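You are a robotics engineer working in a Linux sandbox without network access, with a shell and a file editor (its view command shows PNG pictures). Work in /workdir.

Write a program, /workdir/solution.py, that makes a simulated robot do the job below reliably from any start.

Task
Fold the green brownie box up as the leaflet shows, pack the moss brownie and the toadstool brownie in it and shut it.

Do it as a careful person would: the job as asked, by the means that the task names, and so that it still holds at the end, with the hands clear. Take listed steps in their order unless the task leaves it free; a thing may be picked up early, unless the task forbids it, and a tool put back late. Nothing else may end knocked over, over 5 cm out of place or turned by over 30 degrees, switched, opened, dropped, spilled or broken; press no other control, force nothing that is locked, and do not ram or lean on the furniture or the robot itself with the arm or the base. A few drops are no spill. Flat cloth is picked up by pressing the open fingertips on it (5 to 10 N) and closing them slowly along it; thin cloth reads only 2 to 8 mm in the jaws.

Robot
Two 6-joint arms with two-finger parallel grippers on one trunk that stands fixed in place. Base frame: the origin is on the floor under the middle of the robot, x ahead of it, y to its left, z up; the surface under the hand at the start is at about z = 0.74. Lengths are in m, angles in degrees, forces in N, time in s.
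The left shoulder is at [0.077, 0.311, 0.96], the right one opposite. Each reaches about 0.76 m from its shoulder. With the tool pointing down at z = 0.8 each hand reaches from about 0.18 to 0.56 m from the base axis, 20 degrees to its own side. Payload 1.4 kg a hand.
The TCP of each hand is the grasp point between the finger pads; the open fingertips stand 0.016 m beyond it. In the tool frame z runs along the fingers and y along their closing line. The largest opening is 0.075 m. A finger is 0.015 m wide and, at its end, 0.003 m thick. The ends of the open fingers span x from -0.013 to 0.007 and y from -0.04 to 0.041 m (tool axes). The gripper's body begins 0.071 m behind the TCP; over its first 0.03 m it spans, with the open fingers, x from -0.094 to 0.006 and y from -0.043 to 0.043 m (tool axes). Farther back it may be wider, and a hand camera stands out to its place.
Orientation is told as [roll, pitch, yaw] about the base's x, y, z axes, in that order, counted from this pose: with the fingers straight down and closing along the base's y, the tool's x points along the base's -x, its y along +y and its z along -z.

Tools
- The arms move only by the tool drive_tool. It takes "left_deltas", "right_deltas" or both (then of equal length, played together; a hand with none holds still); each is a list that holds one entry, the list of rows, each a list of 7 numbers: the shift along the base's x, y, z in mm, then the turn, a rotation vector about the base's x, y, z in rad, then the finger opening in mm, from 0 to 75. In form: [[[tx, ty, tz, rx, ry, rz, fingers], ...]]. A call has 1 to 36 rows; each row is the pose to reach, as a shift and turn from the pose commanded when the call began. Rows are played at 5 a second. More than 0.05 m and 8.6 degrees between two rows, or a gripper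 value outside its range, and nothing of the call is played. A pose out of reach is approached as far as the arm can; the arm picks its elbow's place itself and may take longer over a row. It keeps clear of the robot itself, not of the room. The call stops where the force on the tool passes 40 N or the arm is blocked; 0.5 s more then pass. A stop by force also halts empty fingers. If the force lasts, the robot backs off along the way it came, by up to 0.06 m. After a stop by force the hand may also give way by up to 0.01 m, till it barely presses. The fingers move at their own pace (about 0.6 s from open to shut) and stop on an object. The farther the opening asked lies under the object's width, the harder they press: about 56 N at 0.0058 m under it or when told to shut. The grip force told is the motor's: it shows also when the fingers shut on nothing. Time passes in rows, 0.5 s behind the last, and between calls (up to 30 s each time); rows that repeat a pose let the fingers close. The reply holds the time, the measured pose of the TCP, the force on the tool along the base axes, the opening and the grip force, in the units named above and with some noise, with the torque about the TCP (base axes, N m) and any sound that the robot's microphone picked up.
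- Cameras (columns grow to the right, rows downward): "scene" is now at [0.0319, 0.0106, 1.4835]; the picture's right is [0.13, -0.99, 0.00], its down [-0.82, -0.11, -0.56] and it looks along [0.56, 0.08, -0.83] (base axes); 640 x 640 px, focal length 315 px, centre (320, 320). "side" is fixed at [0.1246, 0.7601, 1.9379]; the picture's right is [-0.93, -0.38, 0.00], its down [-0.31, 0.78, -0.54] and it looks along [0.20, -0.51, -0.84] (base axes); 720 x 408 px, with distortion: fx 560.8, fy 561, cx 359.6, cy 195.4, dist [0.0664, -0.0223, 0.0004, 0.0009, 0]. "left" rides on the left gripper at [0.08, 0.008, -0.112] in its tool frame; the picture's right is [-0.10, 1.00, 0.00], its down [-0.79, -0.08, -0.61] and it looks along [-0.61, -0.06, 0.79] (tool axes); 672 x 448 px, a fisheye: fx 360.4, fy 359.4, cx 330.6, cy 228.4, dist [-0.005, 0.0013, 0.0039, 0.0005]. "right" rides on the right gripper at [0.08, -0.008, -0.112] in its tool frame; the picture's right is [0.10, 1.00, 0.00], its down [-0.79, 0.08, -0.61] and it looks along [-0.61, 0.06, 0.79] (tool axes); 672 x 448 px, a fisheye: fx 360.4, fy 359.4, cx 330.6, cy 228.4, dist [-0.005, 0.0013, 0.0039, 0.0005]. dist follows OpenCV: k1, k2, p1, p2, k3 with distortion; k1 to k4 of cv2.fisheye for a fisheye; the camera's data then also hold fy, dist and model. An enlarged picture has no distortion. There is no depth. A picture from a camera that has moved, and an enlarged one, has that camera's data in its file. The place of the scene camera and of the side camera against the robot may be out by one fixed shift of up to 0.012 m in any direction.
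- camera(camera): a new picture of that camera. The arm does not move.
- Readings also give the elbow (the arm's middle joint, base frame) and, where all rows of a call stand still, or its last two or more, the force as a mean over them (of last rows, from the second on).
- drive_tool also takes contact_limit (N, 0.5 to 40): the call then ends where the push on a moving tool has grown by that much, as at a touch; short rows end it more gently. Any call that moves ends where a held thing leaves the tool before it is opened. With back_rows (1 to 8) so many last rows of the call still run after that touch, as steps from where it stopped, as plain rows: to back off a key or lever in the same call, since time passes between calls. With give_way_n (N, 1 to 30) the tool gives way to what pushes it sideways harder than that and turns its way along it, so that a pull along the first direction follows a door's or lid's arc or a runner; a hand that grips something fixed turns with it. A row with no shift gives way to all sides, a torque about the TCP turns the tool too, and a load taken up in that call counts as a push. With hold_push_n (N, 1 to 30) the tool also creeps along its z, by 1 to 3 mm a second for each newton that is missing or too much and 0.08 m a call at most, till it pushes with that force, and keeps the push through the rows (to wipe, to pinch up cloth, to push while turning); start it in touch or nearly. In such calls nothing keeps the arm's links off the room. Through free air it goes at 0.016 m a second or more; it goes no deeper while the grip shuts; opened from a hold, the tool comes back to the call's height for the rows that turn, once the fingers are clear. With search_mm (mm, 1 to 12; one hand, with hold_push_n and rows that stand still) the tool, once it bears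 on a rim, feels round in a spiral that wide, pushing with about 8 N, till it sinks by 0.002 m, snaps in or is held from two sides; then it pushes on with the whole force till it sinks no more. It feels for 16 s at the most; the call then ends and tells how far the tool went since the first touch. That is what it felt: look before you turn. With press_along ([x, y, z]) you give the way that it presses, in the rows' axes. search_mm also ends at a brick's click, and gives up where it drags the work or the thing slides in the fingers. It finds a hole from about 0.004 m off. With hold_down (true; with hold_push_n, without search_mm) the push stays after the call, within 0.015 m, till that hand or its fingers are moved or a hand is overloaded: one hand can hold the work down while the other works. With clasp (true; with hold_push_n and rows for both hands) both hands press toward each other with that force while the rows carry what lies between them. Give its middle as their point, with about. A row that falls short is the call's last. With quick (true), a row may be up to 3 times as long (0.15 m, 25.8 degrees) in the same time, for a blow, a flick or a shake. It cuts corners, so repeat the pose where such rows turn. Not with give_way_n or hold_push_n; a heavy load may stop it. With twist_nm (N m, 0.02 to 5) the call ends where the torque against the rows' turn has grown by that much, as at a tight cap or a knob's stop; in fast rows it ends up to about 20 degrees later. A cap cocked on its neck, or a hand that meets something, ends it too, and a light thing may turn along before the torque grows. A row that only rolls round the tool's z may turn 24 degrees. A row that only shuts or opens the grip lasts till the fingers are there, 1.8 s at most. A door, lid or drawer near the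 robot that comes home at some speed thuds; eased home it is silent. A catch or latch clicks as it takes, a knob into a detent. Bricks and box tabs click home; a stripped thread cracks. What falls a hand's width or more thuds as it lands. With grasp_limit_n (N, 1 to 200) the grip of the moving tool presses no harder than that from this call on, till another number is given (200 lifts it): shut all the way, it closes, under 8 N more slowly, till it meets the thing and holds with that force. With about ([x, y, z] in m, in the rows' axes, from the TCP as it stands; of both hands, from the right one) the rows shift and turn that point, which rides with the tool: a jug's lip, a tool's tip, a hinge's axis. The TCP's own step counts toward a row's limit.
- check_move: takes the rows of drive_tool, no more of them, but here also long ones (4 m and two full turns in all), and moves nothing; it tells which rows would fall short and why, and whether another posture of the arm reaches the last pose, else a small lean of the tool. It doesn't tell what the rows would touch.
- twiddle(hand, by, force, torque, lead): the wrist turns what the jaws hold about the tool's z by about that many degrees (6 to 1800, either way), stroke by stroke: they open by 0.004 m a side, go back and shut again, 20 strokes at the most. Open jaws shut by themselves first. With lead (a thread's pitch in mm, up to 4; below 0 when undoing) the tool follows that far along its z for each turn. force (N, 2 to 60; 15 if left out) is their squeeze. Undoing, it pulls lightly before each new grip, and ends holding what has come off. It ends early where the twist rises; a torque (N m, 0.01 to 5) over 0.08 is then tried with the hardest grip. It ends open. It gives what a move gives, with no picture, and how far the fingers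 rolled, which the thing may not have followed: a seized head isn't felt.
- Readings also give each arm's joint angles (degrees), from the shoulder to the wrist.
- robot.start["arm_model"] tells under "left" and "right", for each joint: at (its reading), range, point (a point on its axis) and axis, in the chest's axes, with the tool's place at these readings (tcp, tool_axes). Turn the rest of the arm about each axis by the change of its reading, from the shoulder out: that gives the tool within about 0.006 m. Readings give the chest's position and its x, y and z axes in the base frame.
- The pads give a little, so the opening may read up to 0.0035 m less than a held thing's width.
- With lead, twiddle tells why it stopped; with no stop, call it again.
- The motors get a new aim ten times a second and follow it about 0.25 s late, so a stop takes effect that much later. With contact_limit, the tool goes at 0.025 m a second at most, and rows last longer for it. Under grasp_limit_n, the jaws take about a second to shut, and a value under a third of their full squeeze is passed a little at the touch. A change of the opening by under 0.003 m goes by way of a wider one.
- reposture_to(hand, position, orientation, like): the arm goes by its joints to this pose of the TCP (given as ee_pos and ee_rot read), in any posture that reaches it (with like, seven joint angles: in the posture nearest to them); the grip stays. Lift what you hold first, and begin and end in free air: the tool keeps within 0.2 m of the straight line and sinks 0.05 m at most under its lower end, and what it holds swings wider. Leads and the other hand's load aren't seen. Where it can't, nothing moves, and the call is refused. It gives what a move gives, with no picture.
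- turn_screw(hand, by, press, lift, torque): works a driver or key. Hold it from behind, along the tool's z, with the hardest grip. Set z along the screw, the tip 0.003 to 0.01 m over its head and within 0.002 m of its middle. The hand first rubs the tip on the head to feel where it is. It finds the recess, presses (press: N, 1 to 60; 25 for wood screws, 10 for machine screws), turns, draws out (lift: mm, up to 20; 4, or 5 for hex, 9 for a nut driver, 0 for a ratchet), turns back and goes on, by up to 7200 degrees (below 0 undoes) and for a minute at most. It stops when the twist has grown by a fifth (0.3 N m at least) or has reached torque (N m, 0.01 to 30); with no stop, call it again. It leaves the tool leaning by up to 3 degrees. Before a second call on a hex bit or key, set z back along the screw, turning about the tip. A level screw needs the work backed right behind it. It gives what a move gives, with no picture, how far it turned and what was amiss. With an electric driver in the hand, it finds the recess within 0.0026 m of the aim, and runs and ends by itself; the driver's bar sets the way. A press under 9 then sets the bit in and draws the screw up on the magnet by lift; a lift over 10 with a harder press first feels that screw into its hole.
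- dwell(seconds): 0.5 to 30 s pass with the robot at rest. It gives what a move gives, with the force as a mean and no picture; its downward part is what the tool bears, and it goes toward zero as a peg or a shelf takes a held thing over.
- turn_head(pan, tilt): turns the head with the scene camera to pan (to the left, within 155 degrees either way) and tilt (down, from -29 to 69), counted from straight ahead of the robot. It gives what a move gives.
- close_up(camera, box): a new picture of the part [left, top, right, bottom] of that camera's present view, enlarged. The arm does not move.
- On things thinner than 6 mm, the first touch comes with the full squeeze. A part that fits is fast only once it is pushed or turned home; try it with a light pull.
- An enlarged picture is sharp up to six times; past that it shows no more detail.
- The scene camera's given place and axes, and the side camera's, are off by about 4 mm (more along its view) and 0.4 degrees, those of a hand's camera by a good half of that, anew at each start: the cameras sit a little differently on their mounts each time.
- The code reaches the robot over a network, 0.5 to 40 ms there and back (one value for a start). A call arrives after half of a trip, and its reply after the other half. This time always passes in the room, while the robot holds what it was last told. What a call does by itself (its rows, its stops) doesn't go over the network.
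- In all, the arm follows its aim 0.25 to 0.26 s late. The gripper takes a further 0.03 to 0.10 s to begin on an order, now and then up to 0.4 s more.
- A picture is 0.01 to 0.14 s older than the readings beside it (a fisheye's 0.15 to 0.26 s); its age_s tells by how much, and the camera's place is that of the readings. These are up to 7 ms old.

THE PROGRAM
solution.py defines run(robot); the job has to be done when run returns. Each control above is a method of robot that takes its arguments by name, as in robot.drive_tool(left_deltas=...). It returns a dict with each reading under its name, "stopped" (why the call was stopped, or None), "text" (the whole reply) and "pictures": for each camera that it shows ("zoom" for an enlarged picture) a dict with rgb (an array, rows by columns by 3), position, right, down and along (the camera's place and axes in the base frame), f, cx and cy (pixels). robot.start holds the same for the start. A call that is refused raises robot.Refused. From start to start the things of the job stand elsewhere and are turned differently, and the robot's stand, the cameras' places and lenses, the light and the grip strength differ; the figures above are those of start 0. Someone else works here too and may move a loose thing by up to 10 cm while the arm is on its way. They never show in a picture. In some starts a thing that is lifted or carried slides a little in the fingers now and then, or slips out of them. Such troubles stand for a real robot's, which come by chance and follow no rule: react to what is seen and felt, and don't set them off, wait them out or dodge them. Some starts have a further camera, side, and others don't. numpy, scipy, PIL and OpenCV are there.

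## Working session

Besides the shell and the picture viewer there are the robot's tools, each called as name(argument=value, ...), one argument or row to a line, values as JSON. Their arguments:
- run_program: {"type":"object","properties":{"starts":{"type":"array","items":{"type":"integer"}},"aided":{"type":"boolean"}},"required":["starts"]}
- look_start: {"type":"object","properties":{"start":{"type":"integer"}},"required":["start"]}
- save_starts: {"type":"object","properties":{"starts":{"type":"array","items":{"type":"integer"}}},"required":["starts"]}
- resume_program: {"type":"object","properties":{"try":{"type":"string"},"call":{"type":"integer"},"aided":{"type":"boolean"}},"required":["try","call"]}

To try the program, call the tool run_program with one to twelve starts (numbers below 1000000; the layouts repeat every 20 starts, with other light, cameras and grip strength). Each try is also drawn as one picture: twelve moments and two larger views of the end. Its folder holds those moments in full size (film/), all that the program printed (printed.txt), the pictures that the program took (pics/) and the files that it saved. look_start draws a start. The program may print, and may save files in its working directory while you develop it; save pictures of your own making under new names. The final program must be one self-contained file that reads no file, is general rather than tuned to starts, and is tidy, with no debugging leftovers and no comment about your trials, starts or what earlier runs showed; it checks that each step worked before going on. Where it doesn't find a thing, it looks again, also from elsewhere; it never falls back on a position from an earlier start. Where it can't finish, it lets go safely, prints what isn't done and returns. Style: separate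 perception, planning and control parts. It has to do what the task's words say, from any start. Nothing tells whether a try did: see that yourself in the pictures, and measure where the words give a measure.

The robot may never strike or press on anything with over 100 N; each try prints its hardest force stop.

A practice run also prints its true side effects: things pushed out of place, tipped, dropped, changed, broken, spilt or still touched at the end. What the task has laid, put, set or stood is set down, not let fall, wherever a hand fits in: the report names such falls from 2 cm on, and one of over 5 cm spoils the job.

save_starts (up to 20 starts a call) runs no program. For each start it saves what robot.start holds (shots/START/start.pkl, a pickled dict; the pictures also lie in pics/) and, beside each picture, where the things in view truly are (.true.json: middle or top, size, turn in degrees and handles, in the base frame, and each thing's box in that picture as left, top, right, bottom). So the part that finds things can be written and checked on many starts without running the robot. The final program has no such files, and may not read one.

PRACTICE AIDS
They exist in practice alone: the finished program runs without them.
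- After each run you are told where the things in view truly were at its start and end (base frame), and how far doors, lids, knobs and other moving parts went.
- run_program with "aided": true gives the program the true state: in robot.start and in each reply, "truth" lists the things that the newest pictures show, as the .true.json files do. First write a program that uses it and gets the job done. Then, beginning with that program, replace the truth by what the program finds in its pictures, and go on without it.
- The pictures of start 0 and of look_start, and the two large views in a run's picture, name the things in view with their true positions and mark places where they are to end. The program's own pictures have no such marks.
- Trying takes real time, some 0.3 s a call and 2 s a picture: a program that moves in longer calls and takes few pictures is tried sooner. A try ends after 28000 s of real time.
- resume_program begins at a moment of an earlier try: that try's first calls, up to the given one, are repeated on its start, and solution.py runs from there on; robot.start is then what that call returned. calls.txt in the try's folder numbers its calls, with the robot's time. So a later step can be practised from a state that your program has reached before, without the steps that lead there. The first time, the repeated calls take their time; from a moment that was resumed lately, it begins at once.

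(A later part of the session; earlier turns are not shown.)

run_program(
  starts=[1200,2301,3402,4504,5605,6707,7809,8911,9012,10113,11217,12319],
  aided=false,
)

```text
start 1200: the program ran to its end; ended at 776 s after 450 calls; force stops 0; side effects: none; picture: runs/065_start1200/film.png
truly, at the start (base frame, m): green brownie box middle [0.409, -0.101, 0.741], turned 162.0 degrees; moss brownie middle [0.554, 0.136, 0.758], turned -113.0 degrees; green brownie box inside top [0.409, -0.103, 0.743], turned 162.0 degrees; toadstool brownie middle [0.664, 0.089, 0.758], turned -113.0 degrees; green brownie box back wall middle [0.377, -0.199, 0.741], turned to -0.0 degrees (shut 90.0, open 0.0); cottage door middle [0.408, 0.422, 0.775], turned -90.0 degrees; green brownie box right back ear middle [0.281, -0.161, 0.741], turned to 0.0 degrees (shut 90.0, open 0.0); green brownie box right side middle [0.312, -0.068, 0.741], turned to -0.0 degrees (shut 90.0, open 0.0); forked fir half middle [0.458, 0.412, 0.788], turned -90.0 degrees; wafer ridge roll middle [0.298, 0.37, 0.76], turned 0.0 degrees; green brownie box lid middle [0.346, -0.292, 0.741], turned to -0.0 degrees (shut 90.0, open 0.0); green brownie box left back ear middle [0.476, -0.226, 0.741], turned to 0.0 degrees (shut 90.0, open 0.0); green brownie box right lid wing middle [0.259, -0.267, 0.741], turned to 0.0 degrees (shut 90.0, open 0.0); marble wafer board middle [0.298, 0.37, 0.748], turned -90.0 degrees; green brownie box left side middle [0.507, -0.134, 0.741], turned to -0.0 degrees (shut 90.0, open 0.0); pointed fir half middle [0.508, 0.412, 0.792], turned -90.0 degrees
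truly, at the end (base frame, m): green brownie box middle [0.403, -0.098, 0.741], turned -176.0 degrees; moss brownie middle [0.372, -0.116, 0.753], turned -173.0 degrees; green brownie box inside top [0.403, -0.1, 0.743], turned -176.0 degrees; toadstool brownie middle [0.432, -0.107, 0.753], turned -175.0 degrees; wafer ridge roll middle [0.298, 0.37, 0.76], turned 0.0 degrees; marble wafer board middle [0.298, 0.37, 0.748], turned -90.0 degrees; cottage door middle [0.408, 0.422, 0.775], turned -90.0 degrees; cottage fence middle [0.408, 0.325, 0.771], turned -90.0 degrees; forked fir half middle [0.458, 0.412, 0.788], turned -90.0 degrees; forked fir half middle [0.458, 0.308, 0.788], turned -90.0 degrees; fir drying rack middle [0.458, 0.36, 0.749], turned -90.0 degrees; pointed fir half middle [0.508, 0.412, 0.792], turned -90.0 degrees; pointed fir half middle [0.508, 0.308, 0.792], turned -90.0 degrees; green brownie box right back ear middle [0.365, -0.169, 0.773], turned to 89.5 degrees (shut 90.0, open 0.0); green brownie box back wall middle [0.407, -0.171, 0.773], turned to 88.1 degrees (shut 90.0, open 0.0); green brownie box left back ear middle [0.449, -0.164, 0.773], turned to 89.5 degrees (shut 90.0, open 0.0)
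truly, parts that move: green brownie box back wall turns from 90 (shut) to 0 (open) degrees: -0 at the start, -1.9 to 90.4 on the way, 88.1 at the end; green brownie box right back ear turns from 90 (shut) to 0 (open) degrees: 0 at the start, -76.5 to 152.6 on the way, 89.5 at the end; green brownie box right side turns from 90 (shut) to 0 (open) degrees: -0 at the start, -0 to 160.6 on the way, 89.8 at the end; green brownie box lid turns from 90 (shut) to 0 (open) degrees: -0 at the start, -0.6 to 94.8 on the way, 94.7 at the end; green brownie box left back ear turns from 90 (shut) to 0 (open) degrees: 0 at the start, -74.4 to 151.4 on the way, 89.5 at the end; green brownie box right lid wing turns from 90 (shut) to 0 (open) degrees: 0 at the start, -0.1 to 157.8 on the way, 93.6 at the end; green brownie box left side turns from 90 (shut) to 0 (open) degrees: -0 at the start, -0 to 160 on the way, 89.8 at the end; green brownie box lid flap turns from 90 (shut) to 0 (open) degrees: -0 at the start, -14.6 to 115.4 on the way, 85.2 at the end
The box is folded, packed and shut.

start 2301: the program ran to its end; ended at 769 s after 461 calls; force stops 0; side effects: none; picture: runs/065_start2301/film.png
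truly, at the start (base frame, m): green brownie box middle [0.27, -0.127, 0.741], turned -177.0 degrees; moss brownie middle [0.402, 0.192, 0.758], turned -113.0 degrees; green brownie box inside top [0.27, -0.129, 0.743], turned -177.0 degrees; toadstool brownie middle [0.513, 0.146, 0.758], turned -113.0 degrees; cottage door middle [0.358, 0.472, 0.775], turned -90.0 degrees; forked fir half middle [0.408, 0.462, 0.788], turned -90.0 degrees; pointed fir half middle [0.458, 0.462, 0.792], turned -90.0 degrees; green brownie box left side middle [0.373, -0.122, 0.741], turned to -0.0 degrees (shut 90.0, open 0.0); wafer ridge roll middle [0.248, 0.42, 0.76], turned 0.0 degrees; cottage fence middle [0.358, 0.375, 0.771], turned -90.0 degrees; green brownie box back wall middle [0.276, -0.23, 0.741], turned to -0.0 degrees (shut 90.0, open 0.0); green brownie box left back ear middle [0.378, -0.219, 0.741], turned to 0.0 degrees (shut 90.0, open 0.0); fir drying rack middle [0.408, 0.41, 0.749], turned -90.0 degrees; green brownie box front wall middle [0.265, -0.024, 0.741], turned to -0.0 degrees (shut 90.0, open 0.0); green brownie box left front ear middle [0.368, -0.024, 0.741], turned to -0.0 degrees (shut 90.0, open 0.0); forked fir half middle [0.408, 0.358, 0.788], turned -90.0 degrees
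truly, at the end (base frame, m): green brownie box middle [0.415, -0.104, 0.741], turned -178.0 degrees; moss brownie middle [0.383, -0.118, 0.753], turned -177.0 degrees; green brownie box inside top [0.415, -0.106, 0.743], turned -178.0 degrees; toadstool brownie middle [0.444, -0.112, 0.753], turned -178.0 degrees; wafer ridge roll middle [0.248, 0.42, 0.76], turned 0.0 degrees; cottage door middle [0.358, 0.472, 0.775], turned -90.0 degrees; cottage fence middle [0.358, 0.375, 0.771], turned -90.0 degrees; marble wafer board middle [0.248, 0.42, 0.748], turned -90.0 degrees; forked fir half middle [0.408, 0.462, 0.788], turned -90.0 degrees; forked fir half middle [0.408, 0.358, 0.788], turned -90.0 degrees; fir drying rack middle [0.408, 0.41, 0.749], turned -90.0 degrees; pointed fir half middle [0.458, 0.462, 0.792], turned -90.0 degrees; pointed fir half middle [0.458, 0.358, 0.792], turned -90.0 degrees; green brownie box right back ear middle [0.376, -0.174, 0.773], turned to 89.5 degrees (shut 90.0, open 0.0); green brownie box back wall middle [0.418, -0.176, 0.773], turned to 88.1 degrees (shut 90.0, open 0.0); marble brownie board middle [0.458, 0.169, 0.744], turned -113.0 degrees
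truly, parts that move: green brownie box left side turns from 90 (shut) to 0 (open) degrees: -0 at the start, -0 to 160.7 on the way, 89.8 at the end; green brownie box back wall turns from 90 (shut) to 0 (open) degrees: -0 at the start, -1.9 to 90.4 on the way, 88.1 at the end; green brownie box left back ear turns from 90 (shut) to 0 (open) degrees: 0 at the start, -76.8 to 150.6 on the way, 89.5 at the end; green brownie box front wall turns from 90 (shut) to 0 (open) degrees: -0 at the start, -8.5 to 90.4 on the way, 89.6 at the end; green brownie box left front ear turns from 90 (shut) to 0 (open) degrees: -0 at the start, -76.8 to 151.5 on the way, 89.6 at the end; green brownie box lid flap turns from 90 (shut) to 0 (open) degrees: -0 at the start, -13.3 to 120.3 on the way, 85.2 at the end; green brownie box lid turns from 90 (shut) to 0 (open) degrees: -0 at the start, -1.4 to 94.8 on the way, 94.7 at the end; green brownie box right lid wing turns from 90 (shut) to 0 (open) degrees: 0 at the start, -0.2 to 156.8 on the way, 93 at the end
Trying to pack the toadstool brownie: stopped in row 10 (left hand): the held thing left the tool; the commanded pose is now the measured one
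The box is folded, packed and shut.

start 3402: the program ran to its end; ended at 763 s after 459 calls; force stops 0; side effects: none; picture: runs/065_start3402/film.png
truly, at the start (base frame, m): green brownie box middle [0.368, -0.106, 0.741], turned -179.0 degrees; moss brownie middle [0.259, 0.208, 0.758], turned -93.0 degrees; green brownie box inside top [0.368, -0.108, 0.743], turned -179.0 degrees; toadstool brownie middle [0.379, 0.202, 0.758], turned -93.0 degrees; marble brownie board middle [0.319, 0.205, 0.744], turned -93.0 degrees; green brownie box right side middle [0.265, -0.109, 0.741], turned to -0.0 degrees (shut 90.0, open 0.0); green brownie box right front ear middle [0.263, -0.011, 0.741], turned to -0.0 degrees (shut 90.0, open 0.0); forked fir half middle [0.408, 0.358, 0.788], turned -90.0 degrees; cottage fence middle [0.358, 0.375, 0.771], turned -90.0 degrees; pointed fir half middle [0.458, 0.358, 0.792], turned -90.0 degrees; green brownie box front wall middle [0.366, -0.003, 0.741], turned to -0.0 degrees (shut 90.0, open 0.0); green brownie box right back ear middle [0.267, -0.206, 0.741], turned to 0.0 degrees (shut 90.0, open 0.0); green brownie box wall top middle [0.366, 0.032, 0.741], turned to -0.0 degrees (shut 90.0, open 0.0); green brownie box inner wall middle [0.365, 0.066, 0.741], turned to -0.0 degrees (shut 90.0, open 0.0); wafer ridge roll middle [0.248, 0.42, 0.76], turned 0.0 degrees; green brownie box back wall middle [0.371, -0.21, 0.741], turned to -0.0 degrees (shut 90.0, open 0.0)
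truly, at the end (base frame, m): green brownie box middle [0.398, -0.11, 0.741], turned 179.0 degrees; moss brownie middle [0.37, -0.12, 0.753], turned 180.0 degrees; green brownie box inside top [0.398, -0.112, 0.743], turned 179.0 degrees; toadstool brownie middle [0.43, -0.118, 0.753], turned 179.0 degrees; wafer ridge roll middle [0.248, 0.42, 0.76], turned 0.0 degrees; cottage door middle [0.358, 0.472, 0.775], turned -90.0 degrees; marble wafer board middle [0.248, 0.42, 0.748], turned -90.0 degrees; cottage fence middle [0.358, 0.375, 0.771], turned -90.0 degrees; forked fir half middle [0.408, 0.462, 0.788], turned -90.0 degrees; forked fir half middle [0.408, 0.358, 0.788], turned -90.0 degrees; fir drying rack middle [0.408, 0.41, 0.749], turned -90.0 degrees; pointed fir half middle [0.458, 0.462, 0.792], turned -90.0 degrees; pointed fir half middle [0.458, 0.358, 0.792], turned -90.0 degrees; marble brownie board middle [0.319, 0.205, 0.744], turned -93.0 degrees; green brownie box right back ear middle [0.356, -0.178, 0.773], turned to 89.5 degrees (shut 90.0, open 0.0); green brownie box back wall middle [0.398, -0.183, 0.773], turned to 88.2 degrees (shut 90.0, open 0.0)
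truly, parts that move: green brownie box right side turns from 90 (shut) to 0 (open) degrees: -0 at the start, -0 to 160.8 on the way, 90.8 at the end; green brownie box right front ear turns from 90 (shut) to 0 (open) degrees: -0 at the start, -77.1 to 150.7 on the way, 89.6 at the end; green brownie box front wall turns from 90 (shut) to 0 (open) degrees: -0 at the start, -8.1 to 90.4 on the way, 89.6 at the end; green brownie box right back ear turns from 90 (shut) to 0 (open) degrees: 0 at the start, -77.1 to 152.4 on the way, 89.5 at the end; green brownie box wall top turns from 90 (shut) to 0 (open) degrees: -0 at the start, -0.3 to 97.8 on the way, 88.2 at the end; green brownie box inner wall turns from 90 (shut) to 0 (open) degrees: -0 at the start, -0 to 112 on the way, 91.2 at the end; green brownie box back wall turns from 90 (shut) to 0 (open) degrees: -0 at the start, -2.2 to 90.4 on the way, 88.2 at the end; green brownie box lid flap turns from 90 (shut) to 0 (open) degrees: -0 at the start, -14.6 to 115.8 on the way, 85.2 at the end
Trying to pack the toadstool brownie: stopped in row 8 (left hand): the held thing left the tool; the commanded pose is now the measured one
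The box is folded, packed and shut.

start 4504: the program ran to its end; ended at 811 s after 485 calls; force stops 0; side effects: none; picture: runs/065_start4504/film.png
truly, at the start (base frame, m): green brownie box middle [0.365, -0.176, 0.741], turned 171.0 degrees; moss brownie middle [0.345, 0.155, 0.758], turned -109.0 degrees; green brownie box inside top [0.364, -0.178, 0.743], turned 171.0 degrees; toadstool brownie middle [0.459, 0.117, 0.758], turned -109.0 degrees; green brownie box back wall middle [0.348, -0.278, 0.741], turned to -0.0 degrees (shut 90.0, open 0.0); green brownie box right side middle [0.263, -0.16, 0.741], turned to -0.0 degrees (shut 90.0, open 0.0); wafer ridge roll middle [0.248, 0.42, 0.76], turned 0.0 degrees; cottage door middle [0.358, 0.472, 0.775], turned -90.0 degrees; cottage fence middle [0.358, 0.375, 0.771], turned -90.0 degrees; green brownie box left side middle [0.467, -0.193, 0.741], turned to -0.0 degrees (shut 90.0, open 0.0); green brownie box right back ear middle [0.247, -0.256, 0.741], turned to 0.0 degrees (shut 90.0, open 0.0); green brownie box front wall middle [0.381, -0.074, 0.741], turned to -0.0 degrees (shut 90.0, open 0.0); forked fir half middle [0.408, 0.462, 0.788], turned -90.0 degrees; marble wafer board middle [0.248, 0.42, 0.748], turned -90.0 degrees; green brownie box right front ear middle [0.279, -0.063, 0.741], turned to -0.0 degrees (shut 90.0, open 0.0); green brownie box left back ear middle [0.451, -0.289, 0.741], turned to 0.0 degrees (shut 90.0, open 0.0)
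truly, at the end (base frame, m): green brownie box middle [0.41, -0.106, 0.741], turned -178.0 degrees; moss brownie middle [0.378, -0.112, 0.753], turned -179.0 degrees; green brownie box inside top [0.41, -0.108, 0.743], turned -178.0 degrees; toadstool brownie middle [0.439, -0.11, 0.753], turned -179.0 degrees; wafer ridge roll middle [0.248, 0.42, 0.76], turned 0.0 degrees; cottage door middle [0.358, 0.472, 0.775], turned -90.0 degrees; cottage fence middle [0.358, 0.375, 0.771], turned -90.0 degrees; marble wafer board middle [0.248, 0.42, 0.748], turned -90.0 degrees; forked fir half middle [0.408, 0.462, 0.788], turned -90.0 degrees; forked fir half middle [0.408, 0.358, 0.788], turned -90.0 degrees; fir drying rack middle [0.408, 0.41, 0.749], turned -90.0 degrees; pointed fir half middle [0.458, 0.462, 0.792], turned -90.0 degrees; pointed fir half middle [0.458, 0.358, 0.792], turned -90.0 degrees; green brownie box right back ear middle [0.37, -0.176, 0.773], turned to 89.5 degrees (shut 90.0, open 0.0); green brownie box back wall middle [0.412, -0.179, 0.773], turned to 88.1 degrees (shut 90.0, open 0.0); green brownie box left back ear middle [0.454, -0.173, 0.773], turned to 89.5 degrees (shut 90.0, open 0.0)
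truly, parts that move: green brownie box back wall turns from 90 (shut) to 0 (open) degrees: -0 at the start, -2 to 90.4 on the way, 88.1 at the end; green brownie box right side turns from 90 (shut) to 0 (open) degrees: -0 at the start, -0 to 160.6 on the way, 90.1 at the end; green brownie box left side turns from 90 (shut) to 0 (open) degrees: -0 at the start, -0 to 159.7 on the way, 89.8 at the end; green brownie box right back ear turns from 90 (shut) to 0 (open) degrees: 0 at the start, -76.5 to 153.2 on the way, 89.5 at the end; green brownie box front wall turns from 90 (shut) to 0 (open) degrees: -0 at the start, -9.8 to 90.4 on the way, 89.6 at the end; green brownie box right front ear turns from 90 (shut) to 0 (open) degrees: -0 at the start, -76.5 to 150.9 on the way, 89.6 at the end; green brownie box left back ear turns from 90 (shut) to 0 (open) degrees: 0 at the start, -73.3 to 151.2 on the way, 89.5 at the end; green brownie box lid flap turns from 90 (shut) to 0 (open) degrees: -0 at the start, -19.2 to 111.8 on the way, 85.2 at the end
Trying to pack the moss brownie: stopped in row 11 (left hand): the held thing left the tool; the commanded pose is now the measured one
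The box is folded, packed and shut.

start 5605: the program ran to its end; ended at 851 s after 496 calls; force stops 1, the hardest at 40 N; side effects: none; picture: runs/065_start5605/film.png
truly, at the start (base frame, m): green brownie box middle [0.331, -0.052, 0.741], turned -175.0 degrees; moss brownie middle [0.467, 0.325, 0.758], turned 103.0 degrees; green brownie box inside top [0.331, -0.054, 0.743], turned -175.0 degrees; toadstool brownie middle [0.35, 0.298, 0.758], turned 103.0 degrees; wafer ridge roll middle [0.298, 0.52, 0.76], turned 0.0 degrees; marble wafer board middle [0.298, 0.52, 0.748], turned -90.0 degrees; cottage door middle [0.408, 0.572, 0.775], turned -90.0 degrees; green brownie box right side middle [0.229, -0.062, 0.741], turned to -0.0 degrees (shut 90.0, open 0.0); green brownie box right front ear middle [0.22, 0.036, 0.741], turned to -0.0 degrees (shut 90.0, open 0.0); cottage fence middle [0.408, 0.475, 0.771], turned -90.0 degrees; green brownie box front wall middle [0.322, 0.051, 0.741], turned to -0.0 degrees (shut 90.0, open 0.0); forked fir half middle [0.458, 0.562, 0.788], turned -90.0 degrees; green brownie box right back ear middle [0.238, -0.159, 0.741], turned to 0.0 degrees (shut 90.0, open 0.0); green brownie box back wall middle [0.341, -0.155, 0.741], turned to -0.0 degrees (shut 90.0, open 0.0); green brownie box wall top middle [0.318, 0.086, 0.741], turned to -0.0 degrees (shut 90.0, open 0.0); forked fir half middle [0.458, 0.458, 0.788], turned -90.0 degrees
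truly, at the end (base frame, m): green brownie box middle [0.412, -0.103, 0.741], turned 179.0 degrees; moss brownie middle [0.383, -0.114, 0.753], turned -1.0 degrees; green brownie box inside top [0.412, -0.105, 0.743], turned 179.0 degrees; toadstool brownie middle [0.443, -0.114, 0.753], turned -1.0 degrees; wafer ridge roll middle [0.298, 0.52, 0.76], turned 0.0 degrees; marble wafer board middle [0.298, 0.52, 0.748], turned -90.0 degrees; cottage fence middle [0.408, 0.475, 0.771], turned -90.0 degrees; forked fir half middle [0.458, 0.458, 0.788], turned -90.0 degrees; cottage door middle [0.408, 0.572, 0.775], turned -90.0 degrees; marble brownie board middle [0.408, 0.311, 0.744], turned 103.0 degrees; fir drying rack middle [0.458, 0.51, 0.749], turned -90.0 degrees; forked fir half middle [0.458, 0.562, 0.788], turned -90.0 degrees; pointed fir half middle [0.508, 0.458, 0.792], turned -90.0 degrees; pointed fir half middle [0.508, 0.562, 0.792], turned -90.0 degrees; green brownie box right back ear middle [0.368, -0.171, 0.773], turned to 89.5 degrees (shut 90.0, open 0.0); green brownie box back wall middle [0.41, -0.176, 0.773], turned to 88.1 degrees (shut 90.0, open 0.0)
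truly, parts that move: green brownie box right side turns from 90 (shut) to 0 (open) degrees: -0 at the start, -0 to 160.9 on the way, 89.8 at the end; green brownie box right front ear turns from 90 (shut) to 0 (open) degrees: -0 at the start, -77.5 to 149.9 on the way, 89.6 at the end; green brownie box front wall turns from 90 (shut) to 0 (open) degrees: -0 at the start, -5.8 to 90.3 on the way, 89.6 at the end; green brownie box right back ear turns from 90 (shut) to 0 (open) degrees: 0 at the start, -77.4 to 152.1 on the way, 89.5 at the end; green brownie box back wall turns from 90 (shut) to 0 (open) degrees: -0 at the start, -2.3 to 90.4 on the way, 88.1 at the end; green brownie box wall top turns from 90 (shut) to 0 (open) degrees: -0 at the start, -0.3 to 96.4 on the way, 89.1 at the end; green brownie box lid flap turns from 90 (shut) to 0 (open) degrees: -0 at the start, -22.1 to 121.6 on the way, 85.2 at the end; green brownie box right lid wing turns from 90 (shut) to 0 (open) degrees: 0 at the start, -0.6 to 156.4 on the way, 92.5 at the end
Trying to fold the far side up: stopped in row 3 (right hand): the force on the tool passed its limit at 40 N (the readings are from after the stop); the commanded pose is now the measured one
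The box is folded, packed and shut.

start 6707: the program ran to its end; ended at 731 s after 425 calls; force stops 0; side effects: bake toadstool broken; picture: runs/065_start6707/film.png
truly, at the start (base frame, m): green brownie box middle [0.272, -0.033, 0.741], turned 167.0 degrees; moss brownie middle [0.417, 0.313, 0.758], turned 108.0 degrees; green brownie box inside top [0.272, -0.034, 0.743], turned 167.0 degrees; toadstool brownie middle [0.303, 0.275, 0.758], turned 108.0 degrees; green brownie box lid flap middle [0.208, -0.32, 0.741], turned to -0.0 degrees (shut 90.0, open 0.0); green brownie box left lid wing middle [0.316, -0.252, 0.741], turned to 0.0 degrees (shut 90.0, open 0.0); green brownie box lid middle [0.229, -0.229, 0.741], turned to -0.0 degrees (shut 90.0, open 0.0); marble brownie board middle [0.36, 0.294, 0.744], turned 108.0 degrees; forked fir half middle [0.408, 0.458, 0.788], turned -90.0 degrees; green brownie box left back ear middle [0.352, -0.15, 0.741], turned to 0.0 degrees (shut 90.0, open 0.0); green brownie box inner wall middle [0.31, 0.136, 0.741], turned to -0.0 degrees (shut 90.0, open 0.0); green brownie box right lid wing middle [0.14, -0.213, 0.741], turned to 0.0 degrees (shut 90.0, open 0.0); cottage fence middle [0.358, 0.475, 0.771], turned -90.0 degrees; green brownie box back wall middle [0.25, -0.133, 0.741], turned to -0.0 degrees (shut 90.0, open 0.0); pointed fir half middle [0.458, 0.458, 0.792], turned -90.0 degrees; green brownie box wall top middle [0.302, 0.102, 0.741], turned to -0.0 degrees (shut 90.0, open 0.0)
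truly, at the end (base frame, m): green brownie box middle [0.407, -0.104, 0.741], turned -178.0 degrees; moss brownie middle [0.377, -0.116, 0.753], turned 2.0 degrees; green brownie box inside top [0.407, -0.106, 0.743], turned -178.0 degrees; toadstool brownie middle [0.436, -0.108, 0.753], turned 1.0 degrees; cottage fence middle [0.358, 0.475, 0.771], turned -90.0 degrees; wafer ridge roll middle [0.248, 0.52, 0.76], turned 0.0 degrees; forked fir half middle [0.408, 0.458, 0.788], turned -90.0 degrees; marble wafer board middle [0.248, 0.52, 0.748], turned -90.0 degrees; cottage door middle [0.358, 0.572, 0.775], turned -90.0 degrees; pointed fir half middle [0.458, 0.458, 0.792], turned -90.0 degrees; fir drying rack middle [0.408, 0.51, 0.749], turned -90.0 degrees; forked fir half middle [0.408, 0.562, 0.788], turned -90.0 degrees; marble brownie board middle [0.36, 0.294, 0.744], turned 108.0 degrees; pointed fir half middle [0.458, 0.562, 0.792], turned -90.0 degrees; green brownie box right back ear middle [0.367, -0.174, 0.773], turned to 89.5 degrees (shut 90.0, open 0.0); green brownie box back wall middle [0.409, -0.177, 0.773], turned to 88.1 degrees (shut 90.0, open 0.0)
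truly, parts that move: green brownie box lid flap turns from 90 (shut) to 0 (open) degrees: -0 at the start, -13.5 to 114 on the way, 85.2 at the end; green brownie box left lid wing turns from 90 (shut) to 0 (open) degrees: 0 at the start, 0 to 154.8 on the way, 91.7 at the end; green brownie box lid turns from 90 (shut) to 0 (open) degrees: -0 at the start, -0.7 to 94.8 on the way, 94.7 at the end; green brownie box left back ear turns from 90 (shut) to 0 (open) degrees: 0 at the start, -76.8 to 151 on the way, 89.5 at the end; green brownie box inner wall turns from 90 (shut) to 0 (open) degrees: -0 at the start, -0 to 109.5 on the way, 90.4 at the end; green brownie box right lid wing turns from 90 (shut) to 0 (open) degrees: 0 at the start, -0.9 to 157.5 on the way, 93.2 at the end; green brownie box back wall turns from 90 (shut) to 0 (open) degrees: -0 at the start, -2.1 to 90.4 on the way, 88.1 at the end; green brownie box wall top turns from 90 (shut) to 0 (open) degrees: -0 at the start, -0.3 to 96.6 on the way, 89 at the end
The box is folded, packed and shut.

start 7809: the program ran to its end; ended at 741 s after 422 calls; force stops 0; side effects: none; picture: runs/065_start7809/film.png
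truly, at the start (base frame, m): green brownie box middle [0.365, -0.219, 0.741], turned 166.0 degrees; moss brownie middle [0.369, 0.096, 0.758], turned -101.0 degrees; green brownie box inside top [0.364, -0.221, 0.743], turned 166.0 degrees; toadstool brownie middle [0.487, 0.073, 0.758], turned -101.0 degrees; wafer ridge roll middle [0.298, 0.32, 0.76], turned 0.0 degrees; cottage door middle [0.408, 0.372, 0.775], turned -90.0 degrees; green brownie box right side middle [0.265, -0.195, 0.741], turned to -0.0 degrees (shut 90.0, open 0.0); marble wafer board middle [0.298, 0.32, 0.748], turned -90.0 degrees; green brownie box back wall middle [0.341, -0.32, 0.741], turned to -0.0 degrees (shut 90.0, open 0.0); green brownie box front wall middle [0.389, -0.119, 0.741], turned to -0.0 degrees (shut 90.0, open 0.0); forked fir half middle [0.458, 0.362, 0.788], turned -90.0 degrees; green brownie box right back ear middle [0.242, -0.29, 0.741], turned to 0.0 degrees (shut 90.0, open 0.0); green brownie box right front ear middle [0.288, -0.1, 0.741], turned to -0.0 degrees (shut 90.0, open 0.0); green brownie box left side middle [0.465, -0.244, 0.741], turned to -0.0 degrees (shut 90.0, open 0.0); cottage fence middle [0.408, 0.275, 0.771], turned -90.0 degrees; green brownie box wall top middle [0.397, -0.085, 0.741], turned to -0.0 degrees (shut 90.0, open 0.0)
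truly, at the end (base frame, m): green brownie box middle [0.419, -0.093, 0.741], turned -177.0 degrees; moss brownie middle [0.39, -0.101, 0.753], turned -176.0 degrees; green brownie box inside top [0.419, -0.095, 0.743], turned -177.0 degrees; toadstool brownie middle [0.451, -0.1, 0.753], turned -177.0 degrees; wafer ridge roll middle [0.298, 0.32, 0.76], turned 0.0 degrees; cottage door middle [0.408, 0.372, 0.775], turned -90.0 degrees; marble wafer board middle [0.298, 0.32, 0.748], turned -90.0 degrees; forked fir half middle [0.458, 0.362, 0.788], turned -90.0 degrees; cottage fence middle [0.408, 0.275, 0.771], turned -90.0 degrees; pointed fir half middle [0.508, 0.362, 0.792], turned -90.0 degrees; fir drying rack middle [0.458, 0.31, 0.749], turned -90.0 degrees; forked fir half middle [0.458, 0.258, 0.788], turned -90.0 degrees; pointed fir half middle [0.508, 0.258, 0.792], turned -90.0 degrees; green brownie box right back ear middle [0.38, -0.163, 0.773], turned to 89.5 degrees (shut 90.0, open 0.0); green brownie box back wall middle [0.422, -0.166, 0.773], turned to 88.1 degrees (shut 90.0, open 0.0); green brownie box left back ear middle [0.464, -0.16, 0.773], turned to 89.5 degrees (shut 90.0, open 0.0)
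truly, parts that move: green brownie box right side turns from 90 (shut) to 0 (open) degrees: -0 at the start, -0 to 160.6 on the way, 89.8 at the end; green brownie box back wall turns from 90 (shut) to 0 (open) degrees: -0 at the start, -2.3 to 90.4 on the way, 88.1 at the end; green brownie box front wall turns from 90 (shut) to 0 (open) degrees: -0 at the start, -9.1 to 90.4 on the way, 89.6 at the end; green brownie box right back ear turns from 90 (shut) to 0 (open) degrees: 0 at the start, -76.4 to 152.6 on the way, 89.5 at the end; green brownie box right front ear turns from 90 (shut) to 0 (open) degrees: -0 at the start, -76.4 to 151 on the way, 89.6 at the end; green brownie box left side turns from 90 (shut) to 0 (open) degrees: -0 at the start, -0 to 160.5 on the way, 89.1 at the end; green brownie box wall top turns from 90 (shut) to 0 (open) degrees: -0 at the start, -0.3 to 96.5 on the way, 88.8 at the end; green brownie box lid turns from 90 (shut) to 0 (open) degrees: -0 at the start, -1.6 to 94.8 on the way, 94.7 at the end
The box is folded, packed and shut.

start 8911: the program ran to its end; ended at 723 s after 424 calls; force stops 0; side effects: none; picture: runs/065_start8911/film.png
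truly, at the start (base frame, m): green brownie box middle [0.394, -0.152, 0.741], turned 169.0 degrees; moss brownie middle [0.406, 0.136, 0.758], turned -91.0 degrees; green brownie box inside top [0.394, -0.153, 0.743], turned 169.0 degrees; toadstool brownie middle [0.526, 0.133, 0.758], turned -91.0 degrees; wafer ridge roll middle [0.348, 0.42, 0.76], turned 0.0 degrees; cottage door middle [0.458, 0.472, 0.775], turned -90.0 degrees; marble wafer board middle [0.348, 0.42, 0.748], turned -90.0 degrees; forked fir half middle [0.508, 0.462, 0.788], turned -90.0 degrees; green brownie box lid flap middle [0.336, -0.44, 0.741], turned to -0.0 degrees (shut 90.0, open 0.0); cottage fence middle [0.458, 0.375, 0.771], turned -90.0 degrees; green brownie box right lid wing middle [0.265, -0.334, 0.741], turned to 0.0 degrees (shut 90.0, open 0.0); green brownie box lid middle [0.354, -0.349, 0.741], turned to -0.0 degrees (shut 90.0, open 0.0); pointed fir half middle [0.558, 0.462, 0.792], turned -90.0 degrees; fir drying rack middle [0.508, 0.41, 0.749], turned -90.0 degrees; forked fir half middle [0.508, 0.358, 0.788], turned -90.0 degrees; green brownie box left lid wing middle [0.442, -0.37, 0.741], turned to 0.0 degrees (shut 90.0, open 0.0)
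truly, at the end (base frame, m): green brownie box middle [0.412, -0.101, 0.741], turned -179.0 degrees; moss brownie middle [0.382, -0.114, 0.753], turned -176.0 degrees; green brownie box inside top [0.412, -0.103, 0.743], turned -179.0 degrees; toadstool brownie middle [0.442, -0.111, 0.753], turned -179.0 degrees; wafer ridge roll middle [0.348, 0.42, 0.76], turned 0.0 degrees; marble wafer board middle [0.348, 0.42, 0.748], turned -90.0 degrees; cottage door middle [0.458, 0.472, 0.775], turned -90.0 degrees; cottage fence middle [0.458, 0.375, 0.771], turned -90.0 degrees; forked fir half middle [0.508, 0.462, 0.788], turned -90.0 degrees; forked fir half middle [0.508, 0.358, 0.788], turned -90.0 degrees; fir drying rack middle [0.508, 0.41, 0.749], turned -90.0 degrees; pointed fir half middle [0.558, 0.462, 0.792], turned -90.0 degrees; green brownie box right back ear middle [0.371, -0.17, 0.773], turned to 89.5 degrees (shut 90.0, open 0.0); pointed fir half middle [0.558, 0.358, 0.792], turned -90.0 degrees; green brownie box back wall middle [0.413, -0.174, 0.773], turned to 88.1 degrees (shut 90.0, open 0.0); green brownie box left back ear middle [0.455, -0.169, 0.773], turned to 89.5 degrees (shut 90.0, open 0.0)
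truly, parts that move: green brownie box lid flap turns from 90 (shut) to 0 (open) degrees: -0 at the start, -18.3 to 117.4 on the way, 85.2 at the end; green brownie box right lid wing turns from 90 (shut) to 0 (open) degrees: 0 at the start, -0.7 to 157 on the way, 93.2 at the end; green brownie box lid turns from 90 (shut) to 0 (open) degrees: -0 at the start, -1.1 to 94.8 on the way, 94.7 at the end; green brownie box left lid wing turns from 90 (shut) to 0 (open) degrees: 0 at the start, 0 to 156.7 on the way, 93.1 at the end; green brownie box right back ear turns from 90 (shut) to 0 (open) degrees: 0 at the start, -76.9 to 153.5 on the way, 89.5 at the end; green brownie box back wall turns from 90 (shut) to 0 (open) degrees: -0 at the start, -2.1 to 90.4 on the way, 88.1 at the end; green brownie box right side turns from 90 (shut) to 0 (open) degrees: -0 at the start, -0 to 160.8 on the way, 89.8 at the end; green brownie box left back ear turns from 90 (shut) to 0 (open) degrees: 0 at the start, -74.1 to 151.6 on the way, 89.5 at the end
The box is folded, packed and shut.

start 9012: the program ran to its end; ended at 776 s after 460 calls; force stops 0; side effects: none; picture: runs/065_start9012/film.png
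truly, at the start (base frame, m): green brownie box middle [0.358, 0.021, 0.741], turned 161.0 degrees; moss brownie middle [0.465, 0.263, 0.758], turned 73.0 degrees; green brownie box inside top [0.357, 0.02, 0.743], turned 161.0 degrees; toadstool brownie middle [0.35, 0.298, 0.758], turned 73.0 degrees; forked fir half middle [0.408, 0.458, 0.788], turned -90.0 degrees; cottage fence middle [0.358, 0.475, 0.771], turned -90.0 degrees; pointed fir half middle [0.458, 0.458, 0.792], turned -90.0 degrees; green brownie box lid flap middle [0.26, -0.256, 0.741], turned to -0.0 degrees (shut 90.0, open 0.0); marble brownie board middle [0.408, 0.281, 0.744], turned 73.0 degrees; fir drying rack middle [0.408, 0.51, 0.749], turned -90.0 degrees; wafer ridge roll middle [0.248, 0.52, 0.76], turned 0.0 degrees; forked fir half middle [0.408, 0.562, 0.788], turned -90.0 degrees; cottage door middle [0.358, 0.572, 0.775], turned -90.0 degrees; marble wafer board middle [0.248, 0.52, 0.748], turned -90.0 degrees; green brownie box left lid wing middle [0.375, -0.202, 0.741], turned to 0.0 degrees (shut 90.0, open 0.0); pointed fir half middle [0.458, 0.562, 0.792], turned -90.0 degrees
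truly, at the end (base frame, m): green brownie box middle [0.412, -0.11, 0.741], turned 180.0 degrees; moss brownie middle [0.384, -0.123, 0.753], turned 0.0 degrees; green brownie box inside top [0.412, -0.111, 0.743], turned 180.0 degrees; toadstool brownie middle [0.444, -0.121, 0.753], turned -1.0 degrees; cottage fence middle [0.358, 0.475, 0.771], turned -90.0 degrees; wafer ridge roll middle [0.248, 0.52, 0.76], turned 0.0 degrees; forked fir half middle [0.408, 0.458, 0.788], turned -90.0 degrees; marble wafer board middle [0.248, 0.52, 0.748], turned -90.0 degrees; cottage door middle [0.358, 0.572, 0.775], turned -90.0 degrees; pointed fir half middle [0.458, 0.458, 0.792], turned -90.0 degrees; fir drying rack middle [0.408, 0.51, 0.749], turned -90.0 degrees; forked fir half middle [0.408, 0.562, 0.788], turned -90.0 degrees; marble brownie board middle [0.408, 0.281, 0.744], turned 73.0 degrees; pointed fir half middle [0.458, 0.562, 0.792], turned -90.0 degrees; green brownie box right back ear middle [0.369, -0.178, 0.773], turned to 89.5 degrees (shut 90.0, open 0.0); green brownie box back wall middle [0.412, -0.182, 0.773], turned to 88.1 degrees (shut 90.0, open 0.0)
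truly, parts that move: green brownie box lid flap turns from 90 (shut) to 0 (open) degrees: -0 at the start, -13.2 to 113.4 on the way, 85.2 at the end; green brownie box left lid wing turns from 90 (shut) to 0 (open) degrees: 0 at the start, -0.1 to 155.5 on the way, 92.4 at the end; green brownie box left back ear turns from 90 (shut) to 0 (open) degrees: 0 at the start, -76.3 to 150.6 on the way, 89.5 at the end; green brownie box back wall turns from 90 (shut) to 0 (open) degrees: -0 at the start, -2.1 to 90.4 on the way, 88.1 at the end; green brownie box left side turns from 90 (shut) to 0 (open) degrees: -0 at the start, -0 to 160.6 on the way, 89.8 at the end; green brownie box lid turns from 90 (shut) to 0 (open) degrees: -0 at the start, -0.7 to 94.8 on the way, 94.7 at the end; green brownie box right back ear turns from 90 (shut) to 0 (open) degrees: 0 at the start, -77.5 to 148.1 on the way, 89.5 at the end; green brownie box right side turns from 90 (shut) to 0 (open) degrees: -0 at the start, -0 to 160.9 on the way, 89.8 at the end
The box is folded, packed and shut.

start 10113: the program ran to its end; ended at 884 s after 522 calls; force stops 0; side effects: none; picture: runs/065_start10113/film.png
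truly, at the start (base frame, m): green brownie box middle [0.447, -0.144, 0.741], turned 179.0 degrees; moss brownie middle [0.452, 0.139, 0.758], turned -88.0 degrees; green brownie box inside top [0.447, -0.145, 0.743], turned 179.0 degrees; toadstool brownie middle [0.572, 0.142, 0.758], turned -88.0 degrees; green brownie box right side middle [0.344, -0.141, 0.741], turned to -0.0 degrees (shut 90.0, open 0.0); green brownie box right back ear middle [0.342, -0.239, 0.741], turned to 0.0 degrees (shut 90.0, open 0.0); green brownie box right front ear middle [0.347, -0.043, 0.741], turned to -0.0 degrees (shut 90.0, open 0.0); cottage fence middle [0.458, 0.325, 0.771], turned -90.0 degrees; green brownie box back wall middle [0.445, -0.247, 0.741], turned to -0.0 degrees (shut 90.0, open 0.0); forked fir half middle [0.508, 0.308, 0.788], turned -90.0 degrees; marble brownie board middle [0.512, 0.14, 0.744], turned -88.0 degrees; green brownie box front wall middle [0.45, -0.04, 0.741], turned to -0.0 degrees (shut 90.0, open 0.0); wafer ridge roll middle [0.348, 0.37, 0.76], turned 0.0 degrees; green brownie box wall top middle [0.451, -0.006, 0.741], turned to -0.0 degrees (shut 90.0, open 0.0); green brownie box inner wall middle [0.452, 0.029, 0.741], turned to -0.0 degrees (shut 90.0, open 0.0); pointed fir half middle [0.558, 0.308, 0.792], turned -90.0 degrees
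truly, at the end (base frame, m): green brownie box middle [0.415, -0.1, 0.741], turned -180.0 degrees; moss brownie middle [0.385, -0.108, 0.753], turned -177.0 degrees; green brownie box inside top [0.415, -0.102, 0.743], turned -180.0 degrees; toadstool brownie middle [0.445, -0.112, 0.753], turned -180.0 degrees; wafer ridge roll middle [0.348, 0.37, 0.76], turned 0.0 degrees; marble wafer board middle [0.348, 0.37, 0.748], turned -90.0 degrees; cottage door middle [0.458, 0.422, 0.775], turned -90.0 degrees; cottage fence middle [0.458, 0.325, 0.771], turned -90.0 degrees; forked fir half middle [0.508, 0.412, 0.788], turned -90.0 degrees; forked fir half middle [0.508, 0.308, 0.788], turned -90.0 degrees; fir drying rack middle [0.508, 0.36, 0.749], turned -90.0 degrees; pointed fir half middle [0.558, 0.412, 0.792], turned -90.0 degrees; green brownie box right back ear middle [0.373, -0.169, 0.773], turned to 89.5 degrees (shut 90.0, open 0.0); green brownie box back wall middle [0.415, -0.173, 0.773], turned to 88.1 degrees (shut 90.0, open 0.0); pointed fir half middle [0.558, 0.308, 0.792], turned -90.0 degrees; green brownie box left back ear middle [0.457, -0.168, 0.773], turned to 89.5 degrees (shut 90.0, open 0.0)
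truly, parts that move: green brownie box right side turns from 90 (shut) to 0 (open) degrees: -0 at the start, -0 to 161 on the way, 90.5 at the end; green brownie box right back ear turns from 90 (shut) to 0 (open) degrees: 0 at the start, -77.6 to 152.3 on the way, 89.5 at the end; green brownie box right front ear turns from 90 (shut) to 0 (open) degrees: -0 at the start, -77.6 to 150.8 on the way, 89.6 at the end; green brownie box back wall turns from 90 (shut) to 0 (open) degrees: -0 at the start, -2.1 to 90.4 on the way, 88.1 at the end; green brownie box front wall turns from 90 (shut) to 0 (open) degrees: -0 at the start, -8.6 to 90.4 on the way, 89.6 at the end; green brownie box wall top turns from 90 (shut) to 0 (open) degrees: -0 at the start, -0.3 to 97 on the way, 88.7 at the end; green brownie box inner wall turns from 90 (shut) to 0 (open) degrees: -0 at the start, -0.1 to 104.1 on the way, 90.6 at the end; green brownie box right lid wing turns from 90 (shut) to 0 (open) degrees: 0 at the start, 0 to 157.7 on the way, 93.2 at the end
Trying to fold the far wing up: row 1 (row 1: joint 4 at its end (1 is at the shoulder); short by 0.009 m and 1.0 degrees)
The box is folded, packed and shut.

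start 11217: the program ran to its end; ended at 734 s after 431 calls; force stops 0; side effects: bake moss broken; picture: runs/065_start11217/film.png
truly, at the start (base frame, m): green brownie box middle [0.352, -0.173, 0.741], turned -165.0 degrees; moss brownie middle [0.553, 0.045, 0.758], turned -7.0 degrees; green brownie box inside top [0.352, -0.175, 0.743], turned -165.0 degrees; toadstool brownie middle [0.568, 0.164, 0.758], turned -7.0 degrees; cottage door middle [0.408, 0.422, 0.775], turned -90.0 degrees; forked fir half middle [0.458, 0.412, 0.788], turned -90.0 degrees; wafer ridge roll middle [0.298, 0.37, 0.76], turned 0.0 degrees; pointed fir half middle [0.508, 0.412, 0.792], turned -90.0 degrees; marble wafer board middle [0.298, 0.37, 0.748], turned -90.0 degrees; cottage fence middle [0.408, 0.325, 0.771], turned -90.0 degrees; fir drying rack middle [0.458, 0.36, 0.749], turned -90.0 degrees; forked fir half middle [0.458, 0.308, 0.788], turned -90.0 degrees; pointed fir half middle [0.508, 0.308, 0.792], turned -90.0 degrees; green brownie box right back ear middle [0.278, -0.294, 0.741], turned to 0.0 degrees (shut 90.0, open 0.0); green brownie box back wall middle [0.378, -0.273, 0.741], turned to -0.0 degrees (shut 90.0, open 0.0); green brownie box right side middle [0.252, -0.2, 0.741], turned to -0.0 degrees (shut 90.0, open 0.0)
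truly, at the end (base frame, m): green brownie box middle [0.421, -0.101, 0.741], turned -180.0 degrees; moss brownie middle [0.392, -0.114, 0.753], turned 1.0 degrees; green brownie box inside top [0.421, -0.103, 0.743], turned -180.0 degrees; toadstool brownie middle [0.454, -0.111, 0.753], turned 1.0 degrees; wafer ridge roll middle [0.298, 0.37, 0.76], turned 0.0 degrees; marble wafer board middle [0.298, 0.37, 0.748], turned -90.0 degrees; cottage door middle [0.408, 0.422, 0.775], turned -90.0 degrees; cottage fence middle [0.408, 0.325, 0.771], turned -90.0 degrees; forked fir half middle [0.458, 0.412, 0.788], turned -90.0 degrees; forked fir half middle [0.458, 0.308, 0.788], turned -90.0 degrees; fir drying rack middle [0.458, 0.36, 0.749], turned -90.0 degrees; pointed fir half middle [0.508, 0.412, 0.792], turned -90.0 degrees; pointed fir half middle [0.508, 0.308, 0.792], turned -90.0 degrees; green brownie box right back ear middle [0.379, -0.17, 0.773], turned to 89.5 degrees (shut 90.0, open 0.0); green brownie box back wall middle [0.421, -0.174, 0.773], turned to 88.1 degrees (shut 90.0, open 0.0); green brownie box left back ear middle [0.463, -0.169, 0.773], turned to 89.5 degrees (shut 90.0, open 0.0)
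truly, parts that move: green brownie box right back ear turns from 90 (shut) to 0 (open) degrees: 0 at the start, -76.7 to 152.8 on the way, 89.5 at the end; green brownie box back wall turns from 90 (shut) to 0 (open) degrees: -0 at the start, -2.2 to 90.4 on the way, 88.1 at the end; green brownie box right side turns from 90 (shut) to 0 (open) degrees: -0 at the start, -0 to 160.7 on the way, 89.8 at the end; green brownie box right lid wing turns from 90 (shut) to 0 (open) degrees: 0 at the start, 0 to 157.3 on the way, 93.4 at the end; green brownie box lid turns from 90 (shut) to 0 (open) degrees: -0 at the start, -1.9 to 94.8 on the way, 94.7 at the end; green brownie box lid flap turns from 90 (shut) to 0 (open) degrees: -0 at the start, -16.7 to 119.1 on the way, 85.2 at the end; green brownie box left back ear turns from 90 (shut) to 0 (open) degrees: 0 at the start, -74.3 to 151.7 on the way, 89.5 at the end; green brownie box left side turns from 90 (shut) to 0 (open) degrees: -0 at the start, -0 to 160 on the way, 89.8 at the end
Trying to pack the moss brownie: stopped in row 5 (left hand): the held thing left the tool; the commanded pose is now the measured one
The box is folded, packed and shut.

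start 12319: the program ran to its end; ended at 764 s after 433 calls; force stops 0; side effects: none; picture: runs/065_start12319/film.png
truly, at the start (base frame, m): green brownie box middle [0.345, -0.189, 0.741], turned -170.0 degrees; moss brownie middle [0.554, 0.114, 0.758], turned 107.0 degrees; green brownie box inside top [0.345, -0.191, 0.743], turned -170.0 degrees; toadstool brownie middle [0.44, 0.079, 0.758], turned 107.0 degrees; green brownie box back wall middle [0.364, -0.29, 0.741], turned to -0.0 degrees (shut 90.0, open 0.0); green brownie box right side middle [0.244, -0.208, 0.741], turned to -0.0 degrees (shut 90.0, open 0.0); green brownie box left side middle [0.447, -0.17, 0.741], turned to -0.0 degrees (shut 90.0, open 0.0); green brownie box front wall middle [0.326, -0.087, 0.741], turned to -0.0 degrees (shut 90.0, open 0.0); wafer ridge roll middle [0.298, 0.32, 0.76], turned 0.0 degrees; cottage door middle [0.408, 0.372, 0.775], turned -90.0 degrees; green brownie box right back ear middle [0.262, -0.304, 0.741], turned to 0.0 degrees (shut 90.0, open 0.0); green brownie box left back ear middle [0.464, -0.266, 0.741], turned to 0.0 degrees (shut 90.0, open 0.0); green brownie box wall top middle [0.32, -0.053, 0.741], turned to -0.0 degrees (shut 90.0, open 0.0); green brownie box right front ear middle [0.226, -0.112, 0.741], turned to -0.0 degrees (shut 90.0, open 0.0); green brownie box left front ear middle [0.429, -0.074, 0.741], turned to -0.0 degrees (shut 90.0, open 0.0); marble wafer board middle [0.298, 0.32, 0.748], turned -90.0 degrees
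truly, at the end (base frame, m): green brownie box middle [0.394, -0.097, 0.741], turned -179.0 degrees; moss brownie middle [0.366, -0.105, 0.753], turned 2.0 degrees; green brownie box inside top [0.394, -0.099, 0.743], turned -179.0 degrees; toadstool brownie middle [0.426, -0.106, 0.753], turned 2.0 degrees; wafer ridge roll middle [0.298, 0.32, 0.76], turned 0.0 degrees; marble wafer board middle [0.298, 0.32, 0.748], turned -90.0 degrees; cottage door middle [0.408, 0.372, 0.775], turned -90.0 degrees; forked fir half middle [0.458, 0.362, 0.788], turned -90.0 degrees; cottage fence middle [0.408, 0.275, 0.771], turned -90.0 degrees; fir drying rack middle [0.458, 0.31, 0.749], turned -90.0 degrees; pointed fir half middle [0.508, 0.362, 0.792], turned -90.0 degrees; forked fir half middle [0.458, 0.258, 0.788], turned -90.0 degrees; green brownie box right back ear middle [0.354, -0.166, 0.773], turned to 89.5 degrees (shut 90.0, open 0.0); green brownie box back wall middle [0.396, -0.17, 0.773], turned to 88.2 degrees (shut 90.0, open 0.0); pointed fir half middle [0.508, 0.258, 0.792], turned -90.0 degrees; green brownie box left back ear middle [0.438, -0.165, 0.773], turned to 89.5 degrees (shut 90.0, open 0.0)
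truly, parts that move: green brownie box back wall turns from 90 (shut) to 0 (open) degrees: -0 at the start, -2 to 90.4 on the way, 88.2 at the end; green brownie box right side turns from 90 (shut) to 0 (open) degrees: -0 at the start, -0 to 161 on the way, 90.8 at the end; green brownie box left side turns from 90 (shut) to 0 (open) degrees: -0 at the start, -0 to 160.5 on the way, 89.8 at the end; green brownie box front wall turns from 90 (shut) to 0 (open) degrees: -0 at the start, -9.3 to 90.4 on the way, 89.6 at the end; green brownie box right back ear turns from 90 (shut) to 0 (open) degrees: 0 at the start, -77.5 to 152.7 on the way, 89.5 at the end; green brownie box left back ear turns from 90 (shut) to 0 (open) degrees: 0 at the start, -76.1 to 149.6 on the way, 89.5 at the end; green brownie box wall top turns from 90 (shut) to 0 (open) degrees: -0 at the start, -0.3 to 97.2 on the way, 88.8 at the end; green brownie box right front ear turns from 90 (shut) to 0 (open) degrees: -0 at the start, -77.6 to 150.7 on the way, 89.6 at the end
The box is folded, packed and shut.
```

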